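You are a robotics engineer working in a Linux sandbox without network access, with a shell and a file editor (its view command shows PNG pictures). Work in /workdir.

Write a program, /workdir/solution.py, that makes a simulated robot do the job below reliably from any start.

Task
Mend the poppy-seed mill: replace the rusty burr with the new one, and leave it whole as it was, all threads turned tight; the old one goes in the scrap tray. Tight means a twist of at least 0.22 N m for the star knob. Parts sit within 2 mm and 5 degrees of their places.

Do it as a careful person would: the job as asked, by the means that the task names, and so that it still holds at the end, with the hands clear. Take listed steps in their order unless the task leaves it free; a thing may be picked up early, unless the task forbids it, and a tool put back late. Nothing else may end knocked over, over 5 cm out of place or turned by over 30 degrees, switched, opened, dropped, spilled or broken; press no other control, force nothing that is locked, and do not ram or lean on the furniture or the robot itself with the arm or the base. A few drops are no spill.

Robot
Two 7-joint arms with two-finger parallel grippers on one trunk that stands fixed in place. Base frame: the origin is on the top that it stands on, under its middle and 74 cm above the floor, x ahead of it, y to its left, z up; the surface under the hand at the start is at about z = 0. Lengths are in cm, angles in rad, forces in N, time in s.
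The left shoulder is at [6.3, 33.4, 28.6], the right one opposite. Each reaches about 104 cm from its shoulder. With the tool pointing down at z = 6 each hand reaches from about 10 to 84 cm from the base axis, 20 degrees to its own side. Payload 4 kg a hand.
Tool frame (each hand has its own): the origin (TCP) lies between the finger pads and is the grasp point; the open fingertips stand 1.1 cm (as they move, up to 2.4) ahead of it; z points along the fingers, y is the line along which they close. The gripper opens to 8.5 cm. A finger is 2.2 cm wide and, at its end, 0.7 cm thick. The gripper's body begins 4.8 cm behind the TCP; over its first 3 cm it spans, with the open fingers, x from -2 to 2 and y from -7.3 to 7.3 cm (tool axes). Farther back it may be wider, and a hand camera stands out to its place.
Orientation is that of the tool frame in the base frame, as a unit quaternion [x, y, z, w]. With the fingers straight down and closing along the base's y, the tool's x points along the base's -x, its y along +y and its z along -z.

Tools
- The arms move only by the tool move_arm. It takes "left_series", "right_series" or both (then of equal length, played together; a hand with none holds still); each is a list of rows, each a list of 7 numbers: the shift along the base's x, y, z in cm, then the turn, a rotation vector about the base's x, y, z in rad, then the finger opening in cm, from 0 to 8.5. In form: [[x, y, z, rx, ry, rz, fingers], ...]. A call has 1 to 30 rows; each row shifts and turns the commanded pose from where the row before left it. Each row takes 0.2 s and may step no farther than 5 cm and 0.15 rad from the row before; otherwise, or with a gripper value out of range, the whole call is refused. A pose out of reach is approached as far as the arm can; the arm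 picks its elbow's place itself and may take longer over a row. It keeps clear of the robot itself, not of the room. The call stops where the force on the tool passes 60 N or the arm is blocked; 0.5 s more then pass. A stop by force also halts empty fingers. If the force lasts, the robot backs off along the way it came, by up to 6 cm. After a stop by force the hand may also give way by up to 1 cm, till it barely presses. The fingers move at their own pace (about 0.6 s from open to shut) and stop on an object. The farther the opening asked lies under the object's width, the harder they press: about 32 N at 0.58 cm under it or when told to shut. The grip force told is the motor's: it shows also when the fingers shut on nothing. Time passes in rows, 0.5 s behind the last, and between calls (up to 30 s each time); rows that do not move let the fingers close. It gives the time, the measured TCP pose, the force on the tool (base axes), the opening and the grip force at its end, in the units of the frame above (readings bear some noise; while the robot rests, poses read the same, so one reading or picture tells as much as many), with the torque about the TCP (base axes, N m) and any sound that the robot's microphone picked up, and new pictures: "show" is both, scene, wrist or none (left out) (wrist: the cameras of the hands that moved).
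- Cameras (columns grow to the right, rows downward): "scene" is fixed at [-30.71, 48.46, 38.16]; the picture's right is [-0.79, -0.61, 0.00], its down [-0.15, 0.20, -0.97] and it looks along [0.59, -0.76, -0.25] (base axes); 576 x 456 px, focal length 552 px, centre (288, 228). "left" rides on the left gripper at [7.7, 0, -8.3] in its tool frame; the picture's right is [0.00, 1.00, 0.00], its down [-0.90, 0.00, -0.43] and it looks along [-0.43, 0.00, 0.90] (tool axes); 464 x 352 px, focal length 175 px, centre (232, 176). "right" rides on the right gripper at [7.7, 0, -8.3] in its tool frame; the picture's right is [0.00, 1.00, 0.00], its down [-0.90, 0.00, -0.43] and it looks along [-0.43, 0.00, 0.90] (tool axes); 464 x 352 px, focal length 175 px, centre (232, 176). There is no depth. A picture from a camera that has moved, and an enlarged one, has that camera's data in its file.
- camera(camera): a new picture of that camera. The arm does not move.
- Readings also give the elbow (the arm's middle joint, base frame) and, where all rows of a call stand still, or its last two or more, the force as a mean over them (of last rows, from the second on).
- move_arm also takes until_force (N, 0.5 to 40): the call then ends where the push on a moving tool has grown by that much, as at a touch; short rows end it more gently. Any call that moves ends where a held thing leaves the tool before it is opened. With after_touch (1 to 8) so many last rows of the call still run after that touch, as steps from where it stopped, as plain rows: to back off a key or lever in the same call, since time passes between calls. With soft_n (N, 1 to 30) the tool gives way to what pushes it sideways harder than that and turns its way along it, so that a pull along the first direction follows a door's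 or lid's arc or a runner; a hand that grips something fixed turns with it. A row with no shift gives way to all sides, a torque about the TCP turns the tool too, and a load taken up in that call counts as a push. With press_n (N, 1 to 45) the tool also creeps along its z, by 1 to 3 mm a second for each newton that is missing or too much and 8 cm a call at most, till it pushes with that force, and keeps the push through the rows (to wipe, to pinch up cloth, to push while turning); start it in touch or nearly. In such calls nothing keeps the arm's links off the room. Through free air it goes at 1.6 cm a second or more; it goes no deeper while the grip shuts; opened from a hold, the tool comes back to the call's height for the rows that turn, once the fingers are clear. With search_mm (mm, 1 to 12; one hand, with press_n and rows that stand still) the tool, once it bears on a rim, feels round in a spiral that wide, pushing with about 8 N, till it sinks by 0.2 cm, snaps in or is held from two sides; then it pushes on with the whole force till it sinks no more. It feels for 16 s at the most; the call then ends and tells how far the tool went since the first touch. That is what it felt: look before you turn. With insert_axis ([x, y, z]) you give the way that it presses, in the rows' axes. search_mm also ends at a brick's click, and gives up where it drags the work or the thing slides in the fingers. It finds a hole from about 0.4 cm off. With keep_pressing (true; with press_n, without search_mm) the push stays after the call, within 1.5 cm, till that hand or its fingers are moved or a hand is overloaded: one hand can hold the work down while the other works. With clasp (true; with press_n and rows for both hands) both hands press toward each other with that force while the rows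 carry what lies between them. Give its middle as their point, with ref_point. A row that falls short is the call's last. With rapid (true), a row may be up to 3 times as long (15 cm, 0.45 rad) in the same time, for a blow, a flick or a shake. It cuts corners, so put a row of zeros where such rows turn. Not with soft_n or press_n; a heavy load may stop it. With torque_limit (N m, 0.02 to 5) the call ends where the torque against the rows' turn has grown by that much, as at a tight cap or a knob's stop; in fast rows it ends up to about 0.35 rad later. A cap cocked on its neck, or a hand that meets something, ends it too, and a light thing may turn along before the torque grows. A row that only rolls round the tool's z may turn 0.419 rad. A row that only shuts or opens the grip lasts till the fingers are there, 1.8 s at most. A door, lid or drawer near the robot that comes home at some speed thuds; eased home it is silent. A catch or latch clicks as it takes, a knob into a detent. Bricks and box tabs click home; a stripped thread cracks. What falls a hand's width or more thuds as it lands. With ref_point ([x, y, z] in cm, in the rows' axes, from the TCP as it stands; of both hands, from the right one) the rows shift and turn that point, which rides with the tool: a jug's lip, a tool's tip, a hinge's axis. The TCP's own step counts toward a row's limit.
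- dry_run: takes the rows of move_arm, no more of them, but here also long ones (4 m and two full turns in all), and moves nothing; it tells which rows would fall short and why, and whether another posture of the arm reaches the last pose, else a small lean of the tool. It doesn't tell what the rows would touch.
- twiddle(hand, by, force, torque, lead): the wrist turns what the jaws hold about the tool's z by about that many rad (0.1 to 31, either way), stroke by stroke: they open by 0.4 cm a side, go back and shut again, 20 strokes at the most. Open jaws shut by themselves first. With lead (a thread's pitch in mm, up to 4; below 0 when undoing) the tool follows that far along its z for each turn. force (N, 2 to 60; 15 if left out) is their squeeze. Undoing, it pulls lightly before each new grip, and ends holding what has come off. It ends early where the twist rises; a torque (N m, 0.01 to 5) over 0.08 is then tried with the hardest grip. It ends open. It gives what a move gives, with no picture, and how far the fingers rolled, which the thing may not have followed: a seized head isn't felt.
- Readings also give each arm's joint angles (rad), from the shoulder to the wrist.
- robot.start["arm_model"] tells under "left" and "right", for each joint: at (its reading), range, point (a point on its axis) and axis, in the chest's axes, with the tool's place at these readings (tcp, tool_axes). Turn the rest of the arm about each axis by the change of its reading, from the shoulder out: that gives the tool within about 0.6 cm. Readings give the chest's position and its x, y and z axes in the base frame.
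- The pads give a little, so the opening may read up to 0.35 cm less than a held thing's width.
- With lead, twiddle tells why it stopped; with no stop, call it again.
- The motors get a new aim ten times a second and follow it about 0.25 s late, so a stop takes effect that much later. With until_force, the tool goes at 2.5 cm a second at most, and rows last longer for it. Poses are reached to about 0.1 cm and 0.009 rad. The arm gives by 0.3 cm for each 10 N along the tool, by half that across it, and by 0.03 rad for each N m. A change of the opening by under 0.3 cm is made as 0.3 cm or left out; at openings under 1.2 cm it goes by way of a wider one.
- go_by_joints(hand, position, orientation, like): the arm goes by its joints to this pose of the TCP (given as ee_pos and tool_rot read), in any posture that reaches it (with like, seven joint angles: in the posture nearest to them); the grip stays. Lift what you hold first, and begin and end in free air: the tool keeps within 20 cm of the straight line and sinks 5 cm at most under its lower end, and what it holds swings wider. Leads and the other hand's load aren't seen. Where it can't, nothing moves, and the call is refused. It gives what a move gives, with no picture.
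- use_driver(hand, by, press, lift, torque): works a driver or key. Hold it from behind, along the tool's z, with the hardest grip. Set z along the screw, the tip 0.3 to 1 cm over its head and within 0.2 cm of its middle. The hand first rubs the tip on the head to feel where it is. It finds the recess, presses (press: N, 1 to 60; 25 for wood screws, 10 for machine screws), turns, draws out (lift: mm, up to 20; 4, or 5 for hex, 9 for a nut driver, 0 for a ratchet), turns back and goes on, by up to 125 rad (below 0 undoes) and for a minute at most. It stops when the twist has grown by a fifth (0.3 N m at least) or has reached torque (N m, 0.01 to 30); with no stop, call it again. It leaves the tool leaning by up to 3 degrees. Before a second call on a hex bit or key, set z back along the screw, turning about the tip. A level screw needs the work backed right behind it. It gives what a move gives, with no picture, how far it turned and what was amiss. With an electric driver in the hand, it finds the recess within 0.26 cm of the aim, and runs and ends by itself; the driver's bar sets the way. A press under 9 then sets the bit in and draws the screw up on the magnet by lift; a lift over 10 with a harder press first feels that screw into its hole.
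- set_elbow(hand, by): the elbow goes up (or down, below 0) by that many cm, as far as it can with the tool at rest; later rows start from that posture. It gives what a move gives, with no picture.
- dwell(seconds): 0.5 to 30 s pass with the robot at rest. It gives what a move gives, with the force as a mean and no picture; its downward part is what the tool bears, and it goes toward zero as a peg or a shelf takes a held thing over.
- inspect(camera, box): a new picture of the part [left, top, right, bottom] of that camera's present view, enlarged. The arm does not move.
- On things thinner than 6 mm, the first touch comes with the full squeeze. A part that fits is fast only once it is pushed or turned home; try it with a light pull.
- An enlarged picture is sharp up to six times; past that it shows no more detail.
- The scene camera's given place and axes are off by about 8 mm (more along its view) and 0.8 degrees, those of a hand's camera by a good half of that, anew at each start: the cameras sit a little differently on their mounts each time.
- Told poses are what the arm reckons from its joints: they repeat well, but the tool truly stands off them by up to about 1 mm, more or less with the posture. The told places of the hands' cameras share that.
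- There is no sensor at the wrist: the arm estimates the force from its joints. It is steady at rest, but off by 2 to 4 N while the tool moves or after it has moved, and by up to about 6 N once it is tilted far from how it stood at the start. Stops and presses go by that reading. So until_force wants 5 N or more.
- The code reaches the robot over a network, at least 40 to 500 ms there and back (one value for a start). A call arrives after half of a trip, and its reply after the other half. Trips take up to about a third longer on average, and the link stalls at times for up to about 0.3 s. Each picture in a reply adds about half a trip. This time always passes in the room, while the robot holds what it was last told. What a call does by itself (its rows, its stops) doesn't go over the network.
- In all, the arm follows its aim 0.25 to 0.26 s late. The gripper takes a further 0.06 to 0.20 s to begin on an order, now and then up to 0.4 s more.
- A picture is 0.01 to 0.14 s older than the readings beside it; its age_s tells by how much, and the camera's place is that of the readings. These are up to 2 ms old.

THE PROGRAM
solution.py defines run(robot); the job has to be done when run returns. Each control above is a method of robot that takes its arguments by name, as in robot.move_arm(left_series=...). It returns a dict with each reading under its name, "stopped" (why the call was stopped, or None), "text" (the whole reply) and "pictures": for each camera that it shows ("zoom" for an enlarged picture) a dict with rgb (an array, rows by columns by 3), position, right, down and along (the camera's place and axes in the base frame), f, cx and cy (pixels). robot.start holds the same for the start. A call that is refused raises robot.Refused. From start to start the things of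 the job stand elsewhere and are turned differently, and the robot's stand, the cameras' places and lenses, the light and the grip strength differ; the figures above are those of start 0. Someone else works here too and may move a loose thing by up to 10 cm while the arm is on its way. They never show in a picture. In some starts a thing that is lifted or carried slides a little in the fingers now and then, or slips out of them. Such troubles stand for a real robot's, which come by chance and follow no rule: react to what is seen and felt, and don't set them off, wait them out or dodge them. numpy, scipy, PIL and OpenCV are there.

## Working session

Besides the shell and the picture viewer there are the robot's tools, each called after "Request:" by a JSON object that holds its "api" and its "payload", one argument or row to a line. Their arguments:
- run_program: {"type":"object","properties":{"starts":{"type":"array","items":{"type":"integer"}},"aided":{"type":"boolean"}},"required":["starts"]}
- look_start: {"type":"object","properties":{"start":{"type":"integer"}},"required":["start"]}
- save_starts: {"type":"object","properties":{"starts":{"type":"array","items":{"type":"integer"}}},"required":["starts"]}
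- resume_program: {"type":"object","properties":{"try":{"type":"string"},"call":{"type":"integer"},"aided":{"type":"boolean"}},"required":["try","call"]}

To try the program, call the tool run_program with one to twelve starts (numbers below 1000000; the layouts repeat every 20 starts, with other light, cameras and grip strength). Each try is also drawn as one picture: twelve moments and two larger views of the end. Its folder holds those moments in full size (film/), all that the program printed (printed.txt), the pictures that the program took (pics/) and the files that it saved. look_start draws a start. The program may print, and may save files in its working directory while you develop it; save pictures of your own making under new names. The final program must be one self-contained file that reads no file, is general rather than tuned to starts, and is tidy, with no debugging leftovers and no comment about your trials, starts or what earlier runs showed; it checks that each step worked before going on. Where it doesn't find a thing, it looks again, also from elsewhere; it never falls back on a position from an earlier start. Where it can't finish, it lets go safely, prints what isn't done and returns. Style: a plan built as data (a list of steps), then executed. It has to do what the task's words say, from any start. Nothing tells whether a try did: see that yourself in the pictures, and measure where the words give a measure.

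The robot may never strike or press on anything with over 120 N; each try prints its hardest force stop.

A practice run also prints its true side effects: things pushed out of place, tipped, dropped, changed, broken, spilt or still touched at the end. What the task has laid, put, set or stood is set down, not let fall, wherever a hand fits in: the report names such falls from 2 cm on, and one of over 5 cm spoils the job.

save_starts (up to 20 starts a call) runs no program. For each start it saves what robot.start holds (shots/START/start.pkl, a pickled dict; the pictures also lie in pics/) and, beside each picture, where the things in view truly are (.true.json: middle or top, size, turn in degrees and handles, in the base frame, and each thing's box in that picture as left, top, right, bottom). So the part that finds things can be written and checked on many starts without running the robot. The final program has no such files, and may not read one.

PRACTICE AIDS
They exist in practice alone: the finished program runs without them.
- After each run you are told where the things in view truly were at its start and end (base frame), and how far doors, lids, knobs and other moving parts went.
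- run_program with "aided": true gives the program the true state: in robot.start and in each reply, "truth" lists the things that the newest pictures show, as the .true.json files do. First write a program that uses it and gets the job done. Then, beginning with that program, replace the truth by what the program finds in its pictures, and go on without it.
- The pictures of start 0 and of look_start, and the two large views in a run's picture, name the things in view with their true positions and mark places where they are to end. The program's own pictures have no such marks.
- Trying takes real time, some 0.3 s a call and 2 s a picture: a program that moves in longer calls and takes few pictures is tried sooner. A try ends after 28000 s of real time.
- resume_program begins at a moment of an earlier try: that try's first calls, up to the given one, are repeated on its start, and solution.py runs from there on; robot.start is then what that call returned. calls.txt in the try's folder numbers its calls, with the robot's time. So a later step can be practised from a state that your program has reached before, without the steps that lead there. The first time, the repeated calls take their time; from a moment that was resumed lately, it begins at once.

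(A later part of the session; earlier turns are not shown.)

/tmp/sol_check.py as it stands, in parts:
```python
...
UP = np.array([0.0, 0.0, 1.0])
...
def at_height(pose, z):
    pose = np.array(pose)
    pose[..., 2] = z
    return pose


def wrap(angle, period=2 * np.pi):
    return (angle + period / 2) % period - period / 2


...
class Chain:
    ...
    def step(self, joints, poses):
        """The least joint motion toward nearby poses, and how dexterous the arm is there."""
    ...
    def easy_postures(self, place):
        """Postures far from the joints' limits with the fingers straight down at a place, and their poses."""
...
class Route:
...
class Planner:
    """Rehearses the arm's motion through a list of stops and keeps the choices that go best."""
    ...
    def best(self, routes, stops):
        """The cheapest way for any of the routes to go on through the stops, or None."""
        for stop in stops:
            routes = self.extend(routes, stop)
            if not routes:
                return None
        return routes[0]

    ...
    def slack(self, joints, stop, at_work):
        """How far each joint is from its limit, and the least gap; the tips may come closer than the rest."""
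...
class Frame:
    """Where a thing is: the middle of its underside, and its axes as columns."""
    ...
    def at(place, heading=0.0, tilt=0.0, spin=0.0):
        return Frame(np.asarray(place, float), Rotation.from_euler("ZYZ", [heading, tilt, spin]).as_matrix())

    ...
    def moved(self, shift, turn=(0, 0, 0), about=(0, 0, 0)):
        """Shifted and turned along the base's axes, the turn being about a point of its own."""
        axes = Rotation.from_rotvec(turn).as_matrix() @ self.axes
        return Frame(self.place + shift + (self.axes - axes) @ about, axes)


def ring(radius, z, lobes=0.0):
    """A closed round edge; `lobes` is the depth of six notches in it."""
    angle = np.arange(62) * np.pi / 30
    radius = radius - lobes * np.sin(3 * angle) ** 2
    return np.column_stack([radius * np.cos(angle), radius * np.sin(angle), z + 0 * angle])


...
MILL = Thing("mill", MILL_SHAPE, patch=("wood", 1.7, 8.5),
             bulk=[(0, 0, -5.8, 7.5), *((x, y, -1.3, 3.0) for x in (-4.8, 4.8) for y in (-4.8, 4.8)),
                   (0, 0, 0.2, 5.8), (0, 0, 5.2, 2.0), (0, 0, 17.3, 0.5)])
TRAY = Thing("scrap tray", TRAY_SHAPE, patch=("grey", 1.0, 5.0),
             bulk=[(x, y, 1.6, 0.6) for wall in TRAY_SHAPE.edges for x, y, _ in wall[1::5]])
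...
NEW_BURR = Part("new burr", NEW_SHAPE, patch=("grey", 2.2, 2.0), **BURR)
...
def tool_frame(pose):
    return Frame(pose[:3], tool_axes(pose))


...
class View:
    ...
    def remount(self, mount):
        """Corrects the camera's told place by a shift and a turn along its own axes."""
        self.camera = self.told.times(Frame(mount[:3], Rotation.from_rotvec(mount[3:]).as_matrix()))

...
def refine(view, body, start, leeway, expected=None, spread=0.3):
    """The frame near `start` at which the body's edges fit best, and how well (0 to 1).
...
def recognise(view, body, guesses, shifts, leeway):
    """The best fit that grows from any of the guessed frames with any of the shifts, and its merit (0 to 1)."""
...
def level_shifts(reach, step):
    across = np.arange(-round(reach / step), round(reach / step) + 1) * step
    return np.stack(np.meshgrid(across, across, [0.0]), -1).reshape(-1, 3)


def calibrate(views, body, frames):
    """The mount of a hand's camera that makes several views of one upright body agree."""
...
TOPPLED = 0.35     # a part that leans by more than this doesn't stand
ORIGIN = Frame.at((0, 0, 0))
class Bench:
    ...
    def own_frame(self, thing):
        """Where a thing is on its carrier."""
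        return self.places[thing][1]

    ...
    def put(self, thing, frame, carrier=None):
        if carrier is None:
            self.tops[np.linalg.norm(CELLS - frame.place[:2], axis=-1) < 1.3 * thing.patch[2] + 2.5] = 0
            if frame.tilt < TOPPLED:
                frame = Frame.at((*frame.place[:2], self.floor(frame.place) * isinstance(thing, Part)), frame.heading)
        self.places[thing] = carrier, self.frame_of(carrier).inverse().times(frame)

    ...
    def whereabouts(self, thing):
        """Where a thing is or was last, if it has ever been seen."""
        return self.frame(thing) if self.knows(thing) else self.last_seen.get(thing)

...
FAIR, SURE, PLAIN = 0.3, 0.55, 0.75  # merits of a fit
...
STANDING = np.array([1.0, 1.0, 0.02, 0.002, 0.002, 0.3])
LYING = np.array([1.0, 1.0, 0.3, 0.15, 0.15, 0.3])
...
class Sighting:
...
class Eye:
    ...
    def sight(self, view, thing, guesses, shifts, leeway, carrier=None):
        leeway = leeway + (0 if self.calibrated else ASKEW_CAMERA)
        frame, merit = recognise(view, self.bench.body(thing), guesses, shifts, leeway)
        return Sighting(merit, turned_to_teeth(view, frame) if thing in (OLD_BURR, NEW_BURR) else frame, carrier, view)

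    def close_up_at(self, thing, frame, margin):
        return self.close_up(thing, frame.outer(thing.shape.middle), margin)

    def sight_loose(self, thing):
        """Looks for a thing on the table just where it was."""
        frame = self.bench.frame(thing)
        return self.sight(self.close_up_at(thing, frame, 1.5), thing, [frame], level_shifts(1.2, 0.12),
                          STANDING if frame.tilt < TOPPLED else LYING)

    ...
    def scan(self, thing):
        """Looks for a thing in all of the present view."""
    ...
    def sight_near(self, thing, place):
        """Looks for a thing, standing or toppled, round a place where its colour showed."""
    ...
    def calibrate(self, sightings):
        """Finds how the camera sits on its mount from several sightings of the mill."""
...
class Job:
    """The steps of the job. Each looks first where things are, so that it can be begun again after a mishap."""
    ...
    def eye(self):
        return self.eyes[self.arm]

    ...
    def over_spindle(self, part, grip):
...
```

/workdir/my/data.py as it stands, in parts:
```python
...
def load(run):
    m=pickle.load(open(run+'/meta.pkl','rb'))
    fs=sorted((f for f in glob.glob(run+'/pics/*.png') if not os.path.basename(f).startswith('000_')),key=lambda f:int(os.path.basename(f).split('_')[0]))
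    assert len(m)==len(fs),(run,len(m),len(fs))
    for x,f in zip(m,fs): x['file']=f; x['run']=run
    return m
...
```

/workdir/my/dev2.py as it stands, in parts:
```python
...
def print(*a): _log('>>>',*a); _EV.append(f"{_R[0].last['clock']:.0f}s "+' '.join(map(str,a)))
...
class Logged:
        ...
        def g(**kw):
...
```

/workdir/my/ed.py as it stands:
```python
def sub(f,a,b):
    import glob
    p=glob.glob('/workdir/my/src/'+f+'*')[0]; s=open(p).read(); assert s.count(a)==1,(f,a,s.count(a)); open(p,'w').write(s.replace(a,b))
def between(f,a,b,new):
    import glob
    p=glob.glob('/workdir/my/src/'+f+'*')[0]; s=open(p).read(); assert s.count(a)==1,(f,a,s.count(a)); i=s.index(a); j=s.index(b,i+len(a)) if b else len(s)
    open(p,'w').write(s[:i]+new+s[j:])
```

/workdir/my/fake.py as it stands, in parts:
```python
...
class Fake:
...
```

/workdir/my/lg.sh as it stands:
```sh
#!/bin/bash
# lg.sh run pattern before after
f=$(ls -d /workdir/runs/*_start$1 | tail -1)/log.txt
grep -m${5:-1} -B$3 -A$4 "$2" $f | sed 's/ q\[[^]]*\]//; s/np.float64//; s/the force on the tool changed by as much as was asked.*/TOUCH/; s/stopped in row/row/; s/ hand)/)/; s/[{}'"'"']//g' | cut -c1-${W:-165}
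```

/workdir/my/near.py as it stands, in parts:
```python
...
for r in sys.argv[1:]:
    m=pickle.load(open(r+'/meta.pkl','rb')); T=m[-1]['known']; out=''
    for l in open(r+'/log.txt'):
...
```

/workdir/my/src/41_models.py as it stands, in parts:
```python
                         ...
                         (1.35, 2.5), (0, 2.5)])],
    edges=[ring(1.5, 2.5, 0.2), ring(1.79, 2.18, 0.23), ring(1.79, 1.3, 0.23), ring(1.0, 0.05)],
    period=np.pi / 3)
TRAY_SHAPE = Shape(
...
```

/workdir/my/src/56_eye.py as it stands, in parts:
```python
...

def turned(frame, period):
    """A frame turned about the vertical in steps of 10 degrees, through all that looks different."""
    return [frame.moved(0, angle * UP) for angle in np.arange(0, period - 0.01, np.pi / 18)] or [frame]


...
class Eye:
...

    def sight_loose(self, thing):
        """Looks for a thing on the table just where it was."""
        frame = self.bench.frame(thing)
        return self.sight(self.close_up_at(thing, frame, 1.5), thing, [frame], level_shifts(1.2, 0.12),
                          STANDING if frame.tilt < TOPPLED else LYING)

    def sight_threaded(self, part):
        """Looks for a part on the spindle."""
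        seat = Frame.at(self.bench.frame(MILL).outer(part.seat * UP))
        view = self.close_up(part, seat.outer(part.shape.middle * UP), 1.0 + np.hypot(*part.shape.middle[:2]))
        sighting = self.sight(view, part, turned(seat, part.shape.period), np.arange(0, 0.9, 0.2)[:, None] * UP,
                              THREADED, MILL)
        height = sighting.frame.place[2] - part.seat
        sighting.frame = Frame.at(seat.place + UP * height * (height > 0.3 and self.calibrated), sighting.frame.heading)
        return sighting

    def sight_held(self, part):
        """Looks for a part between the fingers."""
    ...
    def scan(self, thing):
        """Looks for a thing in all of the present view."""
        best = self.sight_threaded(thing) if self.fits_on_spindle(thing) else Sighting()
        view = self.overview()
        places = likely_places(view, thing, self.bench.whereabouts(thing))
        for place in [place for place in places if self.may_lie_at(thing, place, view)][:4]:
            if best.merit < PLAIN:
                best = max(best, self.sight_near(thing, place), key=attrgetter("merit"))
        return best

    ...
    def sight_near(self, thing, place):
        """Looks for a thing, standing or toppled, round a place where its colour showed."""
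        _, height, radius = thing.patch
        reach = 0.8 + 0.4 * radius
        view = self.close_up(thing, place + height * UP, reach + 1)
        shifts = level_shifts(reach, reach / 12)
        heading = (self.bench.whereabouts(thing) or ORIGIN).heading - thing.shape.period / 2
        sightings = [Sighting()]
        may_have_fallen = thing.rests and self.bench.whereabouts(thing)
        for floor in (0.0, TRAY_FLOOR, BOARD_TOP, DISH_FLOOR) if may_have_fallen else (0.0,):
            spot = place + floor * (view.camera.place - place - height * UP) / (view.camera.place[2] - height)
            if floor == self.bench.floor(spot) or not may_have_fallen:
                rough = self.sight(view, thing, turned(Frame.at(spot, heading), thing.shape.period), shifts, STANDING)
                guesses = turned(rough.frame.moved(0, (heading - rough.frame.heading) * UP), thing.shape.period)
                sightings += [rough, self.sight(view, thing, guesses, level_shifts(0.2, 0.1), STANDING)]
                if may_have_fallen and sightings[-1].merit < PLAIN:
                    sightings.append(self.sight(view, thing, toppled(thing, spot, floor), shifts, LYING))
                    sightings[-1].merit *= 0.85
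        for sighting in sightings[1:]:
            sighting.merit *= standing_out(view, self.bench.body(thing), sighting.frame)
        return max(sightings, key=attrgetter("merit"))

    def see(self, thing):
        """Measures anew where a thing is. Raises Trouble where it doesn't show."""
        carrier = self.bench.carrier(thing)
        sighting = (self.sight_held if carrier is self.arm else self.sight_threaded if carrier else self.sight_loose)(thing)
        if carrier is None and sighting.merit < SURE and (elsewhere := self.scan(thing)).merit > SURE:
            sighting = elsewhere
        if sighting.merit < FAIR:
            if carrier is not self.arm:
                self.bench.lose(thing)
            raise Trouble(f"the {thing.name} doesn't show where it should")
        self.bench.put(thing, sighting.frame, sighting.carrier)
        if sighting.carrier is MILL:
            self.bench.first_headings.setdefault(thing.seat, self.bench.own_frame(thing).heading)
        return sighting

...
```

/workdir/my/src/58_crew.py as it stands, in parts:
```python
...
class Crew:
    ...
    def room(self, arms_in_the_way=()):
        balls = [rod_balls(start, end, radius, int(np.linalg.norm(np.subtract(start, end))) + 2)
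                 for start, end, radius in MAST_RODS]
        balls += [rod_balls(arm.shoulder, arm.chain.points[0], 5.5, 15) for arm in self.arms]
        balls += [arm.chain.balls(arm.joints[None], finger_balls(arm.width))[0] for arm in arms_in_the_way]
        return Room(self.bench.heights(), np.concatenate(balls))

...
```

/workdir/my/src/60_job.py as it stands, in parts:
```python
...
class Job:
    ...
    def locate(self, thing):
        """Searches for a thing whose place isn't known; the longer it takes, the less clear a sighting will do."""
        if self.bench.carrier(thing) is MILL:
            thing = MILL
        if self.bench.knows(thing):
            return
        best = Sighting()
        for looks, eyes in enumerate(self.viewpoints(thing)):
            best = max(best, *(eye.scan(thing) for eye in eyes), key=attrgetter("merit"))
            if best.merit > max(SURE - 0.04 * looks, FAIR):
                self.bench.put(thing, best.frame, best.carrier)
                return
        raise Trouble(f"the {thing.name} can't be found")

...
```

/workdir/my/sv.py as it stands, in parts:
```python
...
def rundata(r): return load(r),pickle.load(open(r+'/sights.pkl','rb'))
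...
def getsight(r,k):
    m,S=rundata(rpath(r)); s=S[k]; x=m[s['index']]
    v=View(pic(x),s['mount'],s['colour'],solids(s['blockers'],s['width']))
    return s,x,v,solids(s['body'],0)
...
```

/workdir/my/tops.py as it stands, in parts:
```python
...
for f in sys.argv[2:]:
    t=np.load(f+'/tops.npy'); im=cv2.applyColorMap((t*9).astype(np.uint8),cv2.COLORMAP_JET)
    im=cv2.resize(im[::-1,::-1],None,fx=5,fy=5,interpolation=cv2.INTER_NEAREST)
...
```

View /workdir/my/a.png

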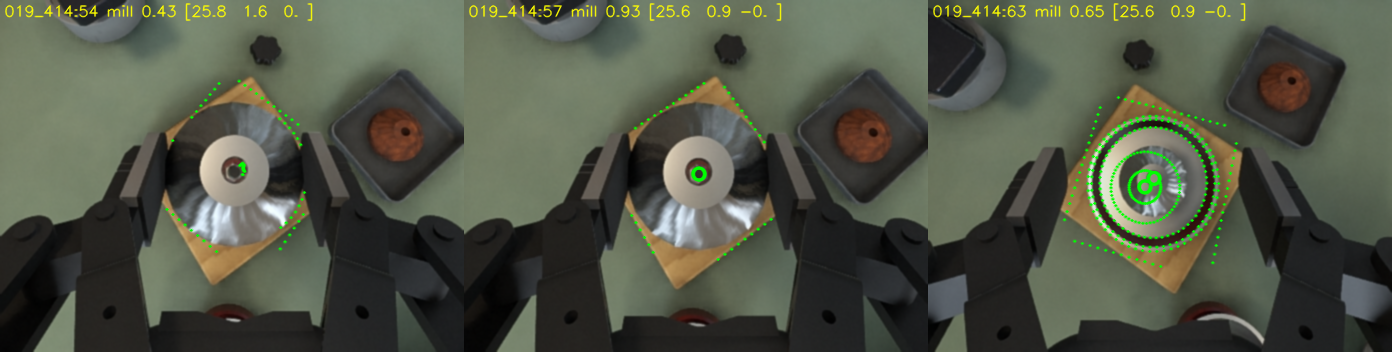

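```bash
cd /workdir; for d in runs/019_* runs/018_*; do echo -n "${d: -3}: "; grep " mill loose" $d/log.txt | awk '{m=$7; y=$(NF-1); if ($5=="g1" && (y>1.5||y<-1.5||m<0.6)) printf "%s(%s,%s) ",$1,m,y}'; echo; done; grep " mill loose" runs/019_start414/log.txt | cut -c1-130 | sed -n 8,18p; W=140 my/lg.sh 406 "S60 " 1 14;  W=140 my/lg.sh 411 "S52 " 1 9
```

```text
310: 
317: 
400: 
401: 
405: 
406: S32(0.66,32.4) S35(0.71,32.4) S36(0.74,32.6) S37(0.74,33.2) S38(0.62,33.3) S39(0.64,31.8) S40(0.75,34.2) S44(0.71,35.3) S48(0.72,34.6) S52(0.75,34.5) S60(0.32,37.9) S71(0.65,35.7) S76(0.70,35.9) S79(0.68,35.8) S89(0.60,34.8) S92(0.71,33.7) S97(0.68,35.5) S99(0.65,33.1) S101(0.69,33.5) S103(0.64,31.8) 
407: 
411: S24(0.68,30.3) S27(0.77,31.4) S28(0.77,30.6) S29(0.76,31.0) S30(0.73,31.8) S31(0.71,30.0) S32(0.76,30.3) S36(0.76,27.5) S40(0.74,27.1) S44(0.78,29.7) S52(0.36,30.1) S59(0.69,25.8) S69(0.70,25.2) S72(0.69,25.2) S77(0.75,24.4) S80(0.74,24.7) S85(0.73,24.4) S87(0.74,23.3) S89(0.76,23.7) S91(0.66,23.3) 
412: 
414: S26(0.67,28.6) S29(0.73,27.3) S30(0.76,26.3) S31(0.76,27.3) S32(0.61,27.8) S33(0.61,27.3) S34(0.75,25.7) S38(0.74,23.7) S42(0.74,19.9) S46(0.77,21.0) S54(0.43,18.2) S63(0.65,18.9) S68(0.69,23.0) S71(0.66,19.9) S76(0.69,15.9) S79(0.72,14.5) S84(0.72,13.1) S86(0.66,16.0) S88(0.69,17.9) S90(0.66,14.7) 
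415: 
416: 
302: 
303: S30(0.50,0.2) 
304: 
308: 
309: 
310: 
311: 
312: 
313: 
317: 
318: 
319: 
    S29 p25 mill loose g1 merit 0.73 at [25.52, 0.89, -0.52] tilt 0.6 err [0.02, -0.11, -0.52] yaw 27.3 0.7s
    S30 p27 mill loose g1 merit 0.76 at [25.54, 0.88, -0.49] tilt 0.5 err [0.04, -0.12, -0.49] yaw 26.3 0.8s
    S31 p29 mill loose g1 merit 0.76 at [25.52, 0.93, -0.5] tilt 0.5 err [0.02, -0.07, -0.5] yaw 27.3 0.7s
    S32 p31 mill loose g1 merit 0.61 at [25.4, 1.19, -0.61] tilt 0.4 err [-0.1, 0.19, -0.61] yaw 27.8 0.6s
    S33 p32 mill loose g1 merit 0.61 at [25.58, 0.89, -0.0] tilt 0.0 err [0.08, -0.11, -0.0] yaw 27.3 0.7s
    S34 p33 mill loose g1 merit 0.75 at [25.53, 0.94, 0.0] tilt 0.0 err [0.03, -0.06, 0.0] yaw 25.7 0.8s
    S38 p37 mill loose g1 merit 0.74 at [25.54, 0.93, -0.0] tilt 0.1 err [0.04, -0.07, -0.0] yaw 23.7 0.7s
    S42 p41 mill loose g1 merit 0.74 at [25.49, 0.93, -0.0] tilt 0.1 err [-0.01, -0.07, -0.0] yaw 19.9 0.6s
    S46 p45 mill loose g1 merit 0.77 at [25.55, 0.89, -0.0] tilt 0.0 err [0.05, -0.11, -0.0] yaw 21.0 0.5s
    S54 p53 mill loose g1 merit 0.43 at [25.84, 1.65, 0.0] tilt 0.0 err [0.34, 0.65, 0.0] yaw 18.2 0.3s
    S55 p55 mill loose g9 merit 0.16 at [23.09, 59.43, -0.0] tilt 0.0 err [-2.41, 58.43, -0.0] yaw -2.4 0.4s
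    S59 p55 new burr hand g1 merit 0.90 at [20.63, -1.09, 20.68] tilt 0.5 err [-0.07, 0.11, -0.02] teeth -0.1 0.2s
    S60 p56 mill loose g1 merit 0.32 at [20.33, -0.87, -0.0] tilt 0.0 err [-0.37, 0.33, -0.0] yaw 37.9 0.3s
    S61 p58 mill loose g9 merit 0.93 at [20.6, -1.11, -0.01] tilt 0.0 err [-0.1, 0.09, -0.01] yaw 0.3 0.6s
    S62 p58 mill loose g9 merit 0.93 at [20.6, -1.1, -0.01] tilt 0.1 err [-0.1, 0.1, -0.01] yaw 0.3 0.5s
    NEAR mill [20.5, -1.5] -> 0.23 [20.6, -1.1, -0.0] tilt 0
    S63 p59 mill loose g9 merit 0.16 at [75.75, -9.73, 0.0] tilt 0.0 err [55.05, -8.53, 0.0] yaw 30.4 0.4s
    S64 p59 mill loose g9 merit 0.17 at [75.89, -9.81, -0.0] tilt 0.0 err [55.19, -8.61, -0.0] yaw 28.0 0.2s
    NEAR mill [71.5, -8.0] -> 0.02 [75.9, -9.8, -0.0] tilt 0
    S65 p60 mill loose g9 merit 0.17 at [46.84, -39.31, 0.0] tilt 0.0 err [26.14, -38.11, 0.0] yaw 35.2 0.4s
    S66 p60 mill loose g9 merit 0.17 at [46.84, -39.32, 0.0] tilt 0.0 err [26.14, -38.12, 0.0] yaw 35.2 0.3s
    NEAR mill [47.5, -39.5] -> 0.04 [46.8, -39.3, 0.0] tilt 0
  #135 478.3 move r  -> [20.13, -0.52, 21.56] h-60 l41 F[1.4, 0.9, -2.2] Tz0.04 w5.55/43  
    S67 p61 new burr hand g1 merit 0.89 at [20.37, -0.86, 19.36] tilt 0.6 err [-0.13, 0.14, -0.04] teeth 2.0 0.2s
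  #137 480.1 move r  -> [20.14, -0.49, 20.44] h-61 l41 F[1.5, 1.7, -2.5] Tz-0.17 w5.55/42  
  #138 481.1 move r  -> [20.14, -0.51, 20.54] h-61 l41 F[2.6, 1.8, -4.0] Tz-0.3 w5.55/42  
  #139 482.1 move r  -> [20.14, -0.54, 20.5] h-61 l41 F[2.3, 1.5, -3.5] Tz-0.28 w5.55/43  
    S51 p51 new burr hand g1 merit 0.96 at [17.04, 5.71, 20.77] tilt 0.3 err [-0.06, 0.01, -0.03] teeth -0.1 0.2s
    S52 p52 mill loose g1 merit 0.36 at [17.26, 5.93, -0.0] tilt 0.0 err [0.26, 0.33, -0.0] yaw 30.1 0.3s
    S53 p54 mill loose g9 merit 0.51 at [16.48, 5.34, -0.0] tilt 0.0 err [-0.52, -0.26, -0.0] yaw -4.9 0.6s
    S54 p54 mill loose g9 merit 0.55 at [16.73, 5.08, -0.01] tilt 0.0 err [-0.27, -0.52, -0.01] yaw 1.1 0.5s
    NEAR mill [14.0, 6.5] -> 0.16 [16.7, 5.1, -0.0] tilt 0
  #133 444.2 move r  -> [17.64, 5.8, 21.48] h159 l41 F[-0.1, -1.3, -3.0] Tz-0.13 w5.6/43  
  #134 444.9 move r  -> [17.65, 5.79, 21.51] h159 l41 F[0.0, -1.3, -3.0] Tz-0.12 w5.6/43  
    S55 p55 new burr hand g1 merit 0.95 at [17.29, 5.96, 19.22] tilt 0.4 err [-0.01, -0.04, -0.08] teeth 0.6 0.2s
  #136 446.1 move r  -> [17.7, 5.8, 20.61] h159 l41 F[-0.1, 0.6, -3.8] Tz0.09 w5.6/43  
  #137 446.9 move r  -> [17.71, 5.78, 20.63] h159 l41 F[0.3, 0.6, -3.8] Tz0.08 w5.6/43  
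  #138 447.7 move r  -> [17.55, 5.78, 20.52] h159 l41 F[0.4, 0.5, -3.2] Tz0.09 w5.6/43  
```

```bash
cd /workdir; W=140 my/lg.sh 411 "S24 " 16 9; W=140 my/lg.sh 414 "S26 " 9 3
```

```text
    NEAR new burr [33.0, 8.5] -> 0.68 [33.5, 9.5, 0.1] tilt 0
    S18 p17 new burr loose g1 merit 0.25 at [53.1, -0.9, -0.01] tilt 0.0 err [19.0, -10.8, -0.01] teeth -3.0 0.3s
    S19 p17 new burr loose g1 merit 0.26 at [53.0, -1.05, 0.11] tilt 0.1 err [18.9, -10.95, 0.11] teeth 0.6 0.2s
    NEAR new burr [51.5, 0.0] -> 0.06 [53.0, -1.1, 0.1] tilt 0
    S20 p18 new burr loose g1 merit 0.00 at [10.9, 12.6, 0.0] tilt 0.0 err [-23.2, 2.7, 0.0] teeth -4.9 0.1s
    S21 p18 new burr loose g1 merit 0.00 at [10.7, 12.4, 0.0] tilt 0.0 err [-23.4, 2.5, 0.0] teeth 9.5 0.1s
    NEAR new burr [10.5, 11.0] -> 0.00
    S22 p19 new burr loose g1 merit 0.30 at [48.08, -23.55, 0.07] tilt 0.0 err [13.98, -33.45, 0.07] teeth 0.7 0.3s
    S23 p19 new burr loose g1 merit 0.29 at [47.92, -23.44, 0.2] tilt 0.1 err [13.82, -33.34, 0.2] teeth 1.2 0.2s
    NEAR new burr [46.5, -23.5] -> 0.00
    route l 1 ((0.15), [19.2, 9.8, 27.6, -2.1, 0.4], cruise, 38, False) 0.0s
    route r 1 ((0.04), [19.2, 2.2, 27.6, 2.1, 0.4], cruise, 38, False) 0.1s
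    route l 1 ((0.15), [32.0, 45.0, 40.0, -0.0, 0.0], cruise, 40, False) 0.0s
  #23 28.7 move l  -> [32.02, 45.08, 40.0] h0 l0 F[1.0, -1.9, -0.2] Tz-0.12 w8.51/0  
    route r 1 ((0.04), [19.2, 2.2, 27.6, 2.1, 0.4], cruise, 38, False) 0.0s
  #24 31.9 move r  -> [19.18, 2.23, 27.57] h120 l20 F[1.0, 1.3, 0.8] Tz0.09 w8.51/0  
    S24 p20 mill loose g1 merit 0.68 at [16.75, 5.29, -0.26] tilt 0.2 err [-0.25, -0.31, -0.26] yaw 30.3 0.8s
    S25 p21 hopper mill g36 merit 0.84 at [16.73, 5.35, 7.96] tilt 0.1 err [-0.26, -0.34, -0.24] yaw 1.0 1.2s
    S26 p22 star knob mill g6 merit 0.86 at [16.75, 5.38, 16.75] tilt 0.1 err [-0.25, -0.22, -0.2] yaw 0.4 0.4s
===== unscrew the star knob and set it aside
    route r 2 ((1.06), [16.7, 5.3, 23.7, 1.0, 0.0], cruise, 28, False) 1.6s
    route r 1 ((0.23), [16.7, 5.3, 27.0, -0.7, 0.0], cruise, 28, False) 0.1s
  #28 42.0 move r  -> [16.8, 5.3, 26.92] h-40 l-0 F[-1.0, 0.5, 0.4] Tz0.11 w8.51/0  
    S27 p24 mill loose g1 merit 0.77 at [17.01, 6.07, -0.19] tilt 0.4 err [0.01, 0.47, -0.19] yaw 31.4 0.9s
    route r 1 ((0.16), [17.0, 6.1, 25.0, 1.3, 0.0], cruise, 27, False) 0.1s
  #31 47.5 move r  -> [17.11, 6.05, 24.93] h74 l-0 F[-0.3, 1.0, 0.0] Tz0.12 w8.51/0  
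    S24 p20 new burr loose g1 merit 0.77 at [26.78, -16.41, -0.02] tilt 0.2 err [-0.02, 0.09, -0.02] teeth 0.2 0.3s
    S25 p20 new burr loose g1 merit 0.76 at [26.78, -16.41, -0.05] tilt 0.3 err [-0.02, 0.09, -0.05] teeth 0.0 0.2s
    NEAR new burr [27.0, -16.0] -> 0.77 [26.8, -16.4, -0.0] tilt 0
    route l 1 ((0.04), [27.4, 5.4, 27.6, -2.1, 0.4], cruise, 38, False) 0.1s
    route r 1 ((0.02), [25.3, -2.8, 27.6, 1.6, 0.4], cruise, 38, False) 0.1s
    route l 1 ((0.08), [32.0, 45.0, 40.0, -0.5, 0.0], cruise, 40, False) 0.0s
  #24 33.6 move l  -> [32.01, 45.16, 40.01] h-30 l0 F[-0.7, -0.3, -1.9] Tz-0.27 w8.53/0  
    route r 1 ((0.02), [25.3, -2.8, 27.6, 1.6, 0.4], cruise, 38, False) 0.1s
  #25 36.7 move r  -> [25.24, -2.81, 27.55] h90 l20 F[-0.5, -2.6, 1.2] Tz-0.02 w8.53/0  
    S26 p21 mill loose g1 merit 0.67 at [25.56, 1.05, -0.53] tilt 0.5 err [0.06, 0.05, -0.53] yaw 28.6 0.8s
    S27 p22 hopper mill g36 merit 0.87 at [25.58, 0.94, 7.62] tilt 0.1 err [0.11, -0.06, -0.58] yaw -0.1 1.2s
    S28 p23 star knob mill g6 merit 0.79 at [25.58, 0.92, 16.5] tilt 0.3 err [0.08, -0.08, -0.45] yaw -0.0 0.4s
===== unscrew the star knob and set it aside
```

```bash
cd /workdir; for s in 411 414 406; do grep -E "mill" runs/019_start$s/log.txt | head -12 | cut -c1-130; echo; done; python3 my/sv.py my/a.png 3 019_411:0 019_411:1 019_414:1 019_406:0 019_406:1 019_406:3
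```

```text
===== find the mill, the scrap tray and the new burr
    S0 p3 mill loose g9 merit 0.79 at [17.02, 5.99, 0.37] tilt 0.1 err [0.02, 0.39, 0.37] yaw 30.2 1.4s
    S1 p3 mill loose g9 merit 0.79 at [17.02, 5.99, 0.38] tilt 0.1 err [0.02, 0.39, 0.38] yaw 30.2 1.1s
    NEAR mill [17.5, 8.0] -> 0.79 [17.0, 6.0, 0.4] tilt 0
    S2 p5 mill loose g9 merit 0.79 at [16.47, 5.35, -0.21] tilt 0.1 err [-0.53, -0.25, -0.21] yaw 0.3 1.3s
    S3 p5 mill loose g9 merit 0.79 at [16.47, 5.35, -0.21] tilt 0.1 err [-0.53, -0.25, -0.21] yaw 0.3 1.0s
    NEAR mill [16.0, 2.5] -> 0.78 [16.5, 5.4, -0.2] tilt 0
    S24 p20 mill loose g1 merit 0.68 at [16.75, 5.29, -0.26] tilt 0.2 err [-0.25, -0.31, -0.26] yaw 30.3 0.8s
    S25 p21 hopper mill g36 merit 0.84 at [16.73, 5.35, 7.96] tilt 0.1 err [-0.26, -0.34, -0.24] yaw 1.0 1.2s
    S26 p22 star knob mill g6 merit 0.86 at [16.75, 5.38, 16.75] tilt 0.1 err [-0.25, -0.22, -0.2] yaw 0.4 0.4s
    S27 p24 mill loose g1 merit 0.77 at [17.01, 6.07, -0.19] tilt 0.4 err [0.01, 0.47, -0.19] yaw 31.4 0.9s
    S28 p26 mill loose g1 merit 0.77 at [16.57, 5.57, -0.19] tilt 0.3 err [-0.43, -0.03, -0.19] yaw 30.6 0.9s

===== find the mill, the scrap tray and the new burr
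    S0 p3 mill loose g9 merit 0.76 at [25.28, 1.57, 0.05] tilt 0.5 err [-0.22, 0.57, 0.05] yaw 0.2 1.6s
    S1 p3 mill loose g9 merit 0.76 at [25.26, 1.6, 0.02] tilt 0.6 err [-0.24, 0.6, 0.02] yaw 28.8 1.3s
    NEAR mill [25.0, 3.0] -> 0.76 [25.3, 1.6, 0.0] tilt 1
    S2 p5 mill loose g9 merit 0.73 at [25.57, 1.09, -0.36] tilt 0.5 err [0.07, 0.09, -0.36] yaw -0.1 1.6s
    S3 p5 mill loose g9 merit 0.73 at [25.57, 1.1, -0.36] tilt 0.6 err [0.07, 0.1, -0.36] yaw -0.1 1.3s
    NEAR mill [25.5, -0.5] -> 0.73 [25.6, 1.1, -0.4] tilt 1
    S4 p6 mill loose g9 merit 0.18 at [51.4, -25.54, -0.13] tilt 0.2 err [25.9, -26.54, -0.13] yaw -12.2 1.7s
    S5 p6 mill loose g9 merit 0.19 at [51.75, -25.77, -0.36] tilt 0.4 err [26.25, -26.77, -0.36] yaw -7.5 1.4s
    NEAR mill [55.5, -24.5] -> 0.10 [51.4, -25.5, -0.1] tilt 0
    S26 p21 mill loose g1 merit 0.67 at [25.56, 1.05, -0.53] tilt 0.5 err [0.06, 0.05, -0.53] yaw 28.6 0.8s
    S27 p22 hopper mill g36 merit 0.87 at [25.58, 0.94, 7.62] tilt 0.1 err [0.11, -0.06, -0.58] yaw -0.1 1.2s

===== find the mill, the scrap tray and the new burr
    S0 p3 mill loose g9 merit 0.51 at [25.4, 60.31, 0.03] tilt 0.0 err [4.7, 61.51, 0.03] yaw -7.8 1.0s
    S1 p3 mill loose g9 merit 0.58 at [25.49, 60.37, 0.06] tilt 0.0 err [4.79, 61.57, 0.06] yaw -2.5 0.6s
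    NEAR mill [26.5, 57.5] -> 0.01 [25.5, 60.4, 0.1] tilt 0
    S2 p4 mill loose g9 merit 0.78 at [20.38, -1.11, -0.31] tilt 0.2 err [-0.32, 0.09, -0.31] yaw 0.4 1.3s
    S3 p4 mill loose g9 merit 0.78 at [20.36, -1.06, -0.31] tilt 0.5 err [-0.34, 0.14, -0.31] yaw 31.7 1.1s
    NEAR mill [21.0, 0.0] -> 0.78 [20.4, -1.1, -0.3] tilt 0
    S4 p6 mill loose g9 merit 0.76 at [20.61, -1.09, -0.42] tilt 0.6 err [-0.09, 0.11, -0.42] yaw 0.7 1.6s
    S5 p6 mill loose g9 merit 0.76 at [20.61, -1.08, -0.43] tilt 0.7 err [-0.09, 0.12, -0.43] yaw 0.7 1.3s
    NEAR mill [21.0, -2.5] -> 0.76 [20.6, -1.1, -0.4] tilt 1
    S32 p24 mill loose g1 merit 0.66 at [20.69, -1.13, -0.55] tilt 0.7 err [-0.01, 0.07, -0.55] yaw 32.4 0.8s
    S33 p25 hopper mill g36 merit 0.74 at [20.62, -1.1, 8.62] tilt 0.2 err [-0.03, 0.17, 0.42] yaw 1.7 1.1s
```

View /workdir/my/a.png

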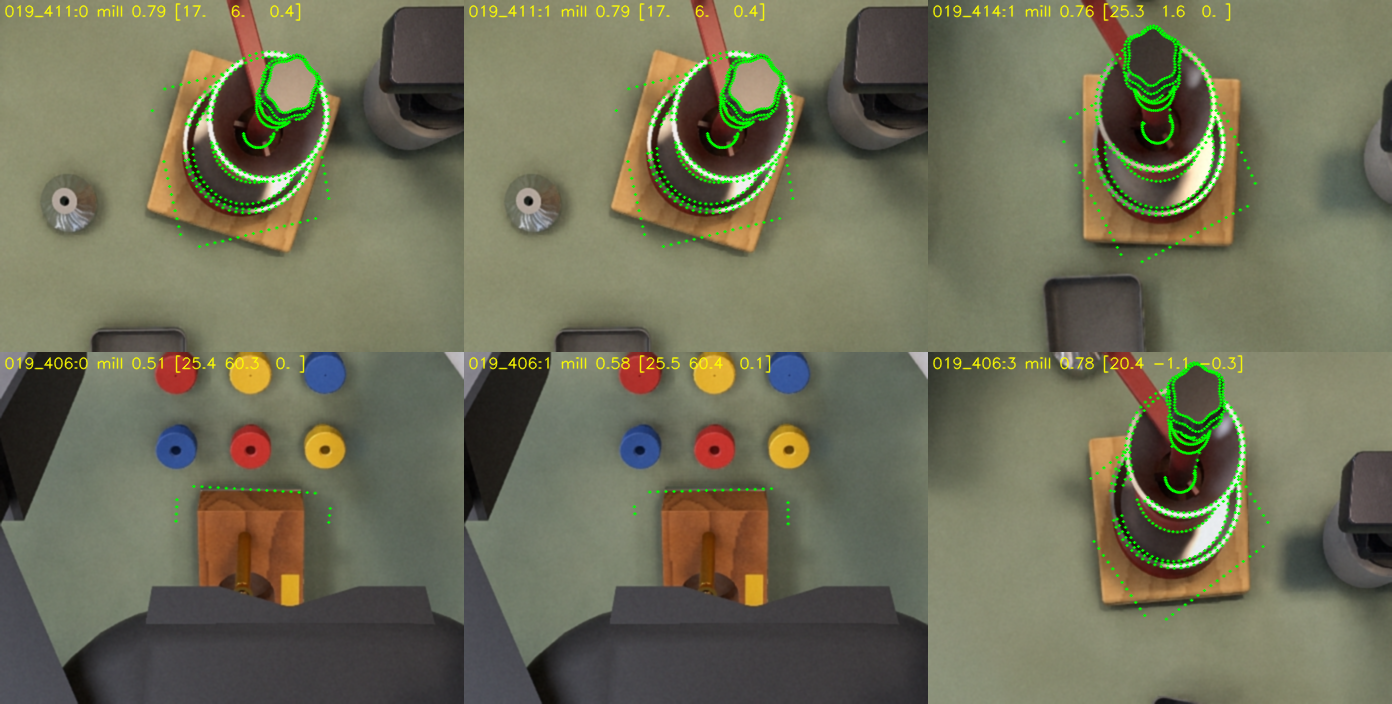

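```bash
cd /workdir; python3 - <<'E'
import sys; sys.path.insert(0,'my')
from ed import *
sub('41','''    edges=[ring(1.5, 2.5, 0.2), ring(1.79, 2.18, 0.23), ring(1.79, 1.3, 0.23), ring(1.0, 0.05)],
''','''    edges=[ring(1.0, 0.05)],
    handle=[ring(1.5, 2.5, 0.2), ring(1.79, 2.18, 0.23), ring(1.79, 1.3, 0.23)],
''')
between('56','''    def sight_loose(''','''    def sight_threaded''','''    def sight_loose(self, thing):
        """Looks for a thing on the table just where it was."""
        frame, shifts = self.bench.frame(thing), level_shifts(1.2, 0.12)
        view = self.close_up_at(thing, frame, 1.5)
        sighting = self.sight(view, thing, [frame], shifts, STANDING if frame.tilt < TOPPLED else LYING)
        if sighting.merit < PLAIN and frame.tilt < TOPPLED and thing.shape.period:
            return best_of([sighting, self.sight_standing(view, thing, frame.place, shifts)])
        return sighting

    def sight_standing(self, view, thing, spot, shifts):
        """Looks for a thing that stands near a spot, however it is turned."""
        heading = (self.bench.whereabouts(thing) or ORIGIN).heading - thing.shape.period / 2
        rough = self.sight(view, thing, turned(Frame.at(spot, heading), thing.shape.period), shifts, STANDING)
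        guesses = turned(rough.frame.moved(0, (heading - rough.frame.heading) * UP), thing.shape.period)
        return best_of([rough, self.sight(view, thing, guesses, level_shifts(0.2, 0.1), STANDING)])

''')
sub('56','''def turned(frame, period):''','''def best_of(sightings):
    return max(sightings, key=attrgetter("merit"))


def turned(frame, period):''')
sub('56','best = max(best, self.sight_near(thing, place), key=attrgetter("merit"))','best = best_of([best, self.sight_near(thing, place)])')
sub('56','''        heading = (self.bench.whereabouts(thing) or ORIGIN).heading - thing.shape.period / 2
        sightings = [Sighting()]
''','''        sightings = [Sighting()]
''')
between('56','''                rough = self.sight(view, thing, turned(Frame.at(spot, heading), thing.shape.period), shifts, STANDING)
                guesses''','''                if may_have_fallen and''','''                sightings.append(self.sight_standing(view, thing, spot, shifts))
''')
sub('56','''        return max(sightings, key=attrgetter("merit"))

    def see''','''        return best_of(sightings)

    def see''')
sub('60','best = max(best, *(eye.scan(thing) for eye in eyes), key=attrgetter("merit"))','best = best_of([best, *(eye.scan(thing) for eye in eyes)])')
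sub('56','''        if sighting.merit < FAIR:
''','''        shift = np.hypot(*(sighting.frame.place - self.bench.frame(thing).place)[:2])
        if sighting.merit < (SURE if carrier is None and self.calibrated and shift > 0.3 else FAIR):
''')
E
cat > my/t_re.py <<'E'
"""replay of the first mill fits and of the calibrations with the present sources"""
import sys; sys.path.insert(0,'/workdir/my')
from sv import *
for d in sys.argv[1:]:
    m,S=rundata(d); out=[]
    for k,s in enumerate(S[:8]):
        if s['thing']=='mill' and len(s['guesses'])>1 and s['err'] is not None and np.hypot(*s['err'][:2])<2:
            s,x,v,body=getsight(d,k)
            f,q=recognise(v,body,[Frame(*g) for g in s['guesses']],s['shifts'],s['leeway'])
            out.append('%.2f/%.0f'%(q,np.degrees(wrap(f.heading-np.radians(s['truth']['yaw']),np.pi/2))))
    ks=[k for k,s in enumerate(S) if s['cal']][0]; cal=[k for k in range(ks-4,ks) if S[k]['thing']=='mill']
    G=[getsight(d,k) for k in cal]; y=np.radians(G[0][0]['truth']['yaw'])
    fr=[Frame(*g[0]['frame']) for g in G]; fr=[refine(g[2],g[3],f.moved(0,wrap(y-f.heading,np.pi/2)*UP),G[0][0]['leeway'])[0] for g,f in zip(G,fr)]
    mount,q=calibrate([g[2] for g in G],G[0][3],fr); old=S[ks]['mount']; cam=m[S[ks]['index']]['cam']
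    E=[]
    for k,s in enumerate(S):
        if s['cal'] and m[s['index']]['cam']==cam and s['err'] is not None and s['merit']>.7 and k%2 and s['thing'] not in('scrap tray','hopper') and len(s['guesses'])<9:
            s,x,v,body=getsight(d,k); v.remount(mount); f0=Frame(*s['frame']); f,_=refine(v,body,f0,s['leeway'],spread=.15)
            E.append((*s['err'],*(s['err']+f.place-f0.place)))
    E=np.array(E); r=lambda e:'%.3f %.3f'%(np.sqrt((e[:,:2]**2).sum(1).mean()),np.sqrt((e[:,2]**2).mean()))
    print(d[-3:],out,'q %.2f'%q,'old',r(E[:,:3]),'new',r(E[:,3:]),flush=True)
E
export OMP_NUM_THREADS=1; (python3 my/t_re.py runs/019_* > /tmp/f1.txt 2>&1 & python3 my/t_re.py runs/018_* > /tmp/f2.txt 2>&1; wait); cat /tmp/f1.txt /tmp/f2.txt | tr -d "',"; grep -E "#12[0-8] " runs/019_start317/log.txt | tail -2 | cut -c1-200
```

```text
310 [0.69/2 0.76/2] q 0.80 old 0.132 0.034 new 0.127 0.032
317 [0.64/2 0.91/0 0.83/1 0.84/1] q 0.85 old 0.073 0.041 new 0.075 0.040
400 [0.81/1 0.91/1 0.83/-0 0.86/-0] q 0.89 old 0.104 0.046 new 0.105 0.050
401 [0.67/1 0.86/1 0.67/0 0.83/0] q 0.83 old 0.053 0.045 new 0.055 0.047
405 [0.55/-2 0.89/0 0.67/0 0.70/0] q 0.87 old 0.054 0.043 new 0.054 0.048
406 [0.80/1 0.86/0 0.65/1 0.83/1] q 0.75 old 0.147 0.064 new 0.149 0.071
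407 [0.65/1 0.89/0 0.79/-0 0.85/-0] q 0.84 old 0.126 0.043 new 0.123 0.048
411 [0.75/-0 0.85/0 0.79/0 0.82/0] q 0.83 old 0.060 0.043 new 0.062 0.049
412 [0.70/0 0.84/-0 0.60/-0 0.61/0] q 0.83 old 0.060 0.043 new 0.063 0.045
414 [0.81/-0 0.85/0 0.67/-1 0.80/-0] q 0.75 old 0.087 0.060 new 0.089 0.064
415 [0.69/-2 0.86/-0 0.64/-0 0.82/-0] q 0.75 old 0.066 0.041 new 0.068 0.043
416 [0.81/0 0.85/0 0.80/-0 0.85/-0] q 0.78 old 0.045 0.050 new 0.047 0.050
302 [0.71/0 0.75/-1 0.56/0 0.82/0] q 0.76 old 0.069 0.048 new 0.073 0.049
303 [0.58/2 0.87/0 0.62/-0 0.78/0] q 0.88 old 0.076 0.042 new 0.076 0.045
304 [0.75/0 0.89/0 0.82/1 0.85/1] q 0.89 old 0.050 0.047 new 0.051 0.051
308 [0.81/1 0.89/0 0.69/0 0.86/0] q 0.83 old 0.065 0.036 new 0.067 0.038
309 [0.75/-1 0.83/-1 0.53/-3 0.80/-0] q 0.87 old 0.080 0.035 new 0.082 0.037
310 [0.70/2 0.77/2] q 0.79 old 0.137 0.026 new 0.138 0.023
311 [0.55/2 0.87/-0 0.66/0 0.78/-0] q 0.87 old 0.062 0.036 new 0.061 0.039
312 [0.55/0 0.85/-1 0.62/-1 0.88/-0] q 0.85 old 0.064 0.041 new 0.066 0.048
313 [0.69/-1 0.82/1 0.80/-0 0.83/-0] q 0.79 old 0.091 0.043 new 0.093 0.045
317 [0.64/2 0.91/-0 0.83/1 0.85/1] q 0.86 old 0.075 0.046 new 0.079 0.048
318 [0.84/1 0.90/0 0.70/0 0.83/0] q 0.86 old 0.056 0.067 new 0.058 0.075
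319 [0.86/0 0.86/0 0.78/-0 0.82/-0] q 0.76 old 0.065 0.043 new 0.065 0.042
  #127 447.6 move l  -> [31.56, -31.13, 2.25] h-45 l41 F[1.5, 2.4, 1.7] Tz-0.29 w5.58/36 q[1.6, 1.0, 0.5, 1.6, -0.9, -0.1, 0.2]  
  #128 451.0 move l {'until_force': 15} -> [31.61, -31.09, 9.26] h-45 l41 F[0.8, 2.7, -3.7] Tz-0.29 w5.58/35 q[1.7, 0.9, 0.7, 1.6, -0.9, 0.1, 0.1]  
```

```bash
cd /workdir; cat > my/t_nw.py <<'E'
import sys; sys.path.insert(0,'/workdir/my'); sys.argv=sys.argv[:1]
from fake import *
R=Fake(17); J=Job(R); a=J.crew.arms[0]; print(a.chain.low,a.chain.high)
d='/workdir/runs/019_start317'; J.bench.tops=np.load(d+'/tops.npy')
m=pickle.load(open(d+'/meta.pkl','rb'))
b=J.bench; b.places={}; b.put(MILL,R.F[MILL]); b.put(TRAY,R.F[TRAY]); 
pose=np.array([31.61,-31.09,9.26,np.radians(-45),np.radians(41)])
q=np.array([[1.7,0.9,0.7,1.6,-0.9,0.1,0.1]])
for _ in range(4): q,dx=a.chain.step(q,pose[None])
a.joints=q[0]; a.tool=a.aim=tool_frame(pose); a.opening=0; a.width=5.58; a.squeeze=30; print(q,dx)
b.put(NEW_BURR,Frame.at((31.84,-31.39,7.0)),a)
o=J.crew.arms[1]; o.joints=o.chain.easy_postures(np.array([32,-45,40.]))[0][1]
st=J.over_spindle(NEW_BURR,b.own_frame(NEW_BURR))
for arms in ([],[o]):
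    P=Planner(a.chain,J.crew.room(arms)); print(P.slack(q,st,False), P.best([Route(0.,a.joints,a.pose)],[st]))
    qq=q
    for z in range(10,30,3):
        qq,dx=a.chain.step(qq,at_height(pose,z)[None]); print(z,qq.round(2),dx.round(4),P.slack(qq,st,False)[1].round(1))
E
python3 my/t_nw.py; grep -E " r .*->" runs/019_start317/log.txt | head -3 | cut -c1-200
```

```text
[-3.05433 -2.19911 -3.05433  0.03491 -3.05433 -2.04204 -3.05433] [3.05433 2.19911 3.05433 2.53073 3.05433 2.04204 3.05433]
[[ 1.74855411  0.92077782  0.67892088  1.64290383 -0.85447407  0.13354049
   0.14283124]] [0.04461798]
(array([[1.30577589, 1.27833218, 2.37540912, 0.88782617, 2.19985593,
        1.90849951, 2.91149876]]), array([1.78311825])) None
10 [[ 1.76  0.91  0.7   1.64 -0.85  0.15  0.14]] [0.0453] [1.5]
13 [[ 1.81  0.88  0.79  1.63 -0.83  0.24  0.11]] [0.0485] [0.7]
16 [[ 1.84  0.85  0.87  1.61 -0.8   0.32  0.09]] [0.0522] [0.]
19 [[ 1.88  0.83  0.94  1.58 -0.76  0.4   0.06]] [0.0559] [-0.]
22 [[ 1.9   0.8   1.    1.55 -0.73  0.47  0.03]] [0.0593] [0.1]
25 [[ 1.92  0.78  1.05  1.51 -0.69  0.55  0.  ]] [0.0624] [0.3]
28 [[ 1.94  0.75  1.1   1.46 -0.66  0.62 -0.02]] [0.0649] [0.8]
(array([[1.30577589, 1.27833218, 2.37540912, 0.88782617, 2.19985593,
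        1.90849951, 2.91149876]]), array([1.78311825])) None
10 [[ 1.76  0.91  0.7   1.64 -0.85  0.15  0.14]] [0.0453] [1.5]
13 [[ 1.81  0.88  0.79  1.63 -0.83  0.24  0.11]] [0.0485] [0.7]
16 [[ 1.84  0.85  0.87  1.61 -0.8   0.32  0.09]] [0.0522] [0.]
19 [[ 1.88  0.83  0.94  1.58 -0.76  0.4   0.06]] [0.0559] [-0.]
22 [[ 1.9   0.8   1.    1.55 -0.73  0.47  0.03]] [0.0593] [0.1]
25 [[ 1.92  0.78  1.05  1.51 -0.69  0.55  0.  ]] [0.0624] [0.3]
28 [[ 1.94  0.75  1.1   1.46 -0.66  0.62 -0.02]] [0.0649] [0.8]
  #2 7.6 move r  -> [23.98, -21.02, 37.95] h90 l15 F[-0.2, -0.3, 0.3] Tz-0.13 w8.53/0 q[0.9, -0.4, 0.4, 1.9, -0.1, 1.4, 1.1]  
  #25 30.3 move r  -> [32.02, -45.06, 39.95] h30 l-0 F[0.1, 0.7, 0.2] Tz0.08 w8.53/0 q[0.5, -0.1, 0.8, 1.6, 0.1, 1.6, 0.8]  
  #131 459.9 dwel r {'seconds': 2.0} -> [32.0, -44.97, 39.99] h30 l-0 F[0.0, 0.6, 0.5] Tz0.12 w8.53/0 q[0.5, -0.1, 0.8, 1.6, 0.1, 1.6, 0.8]  
```

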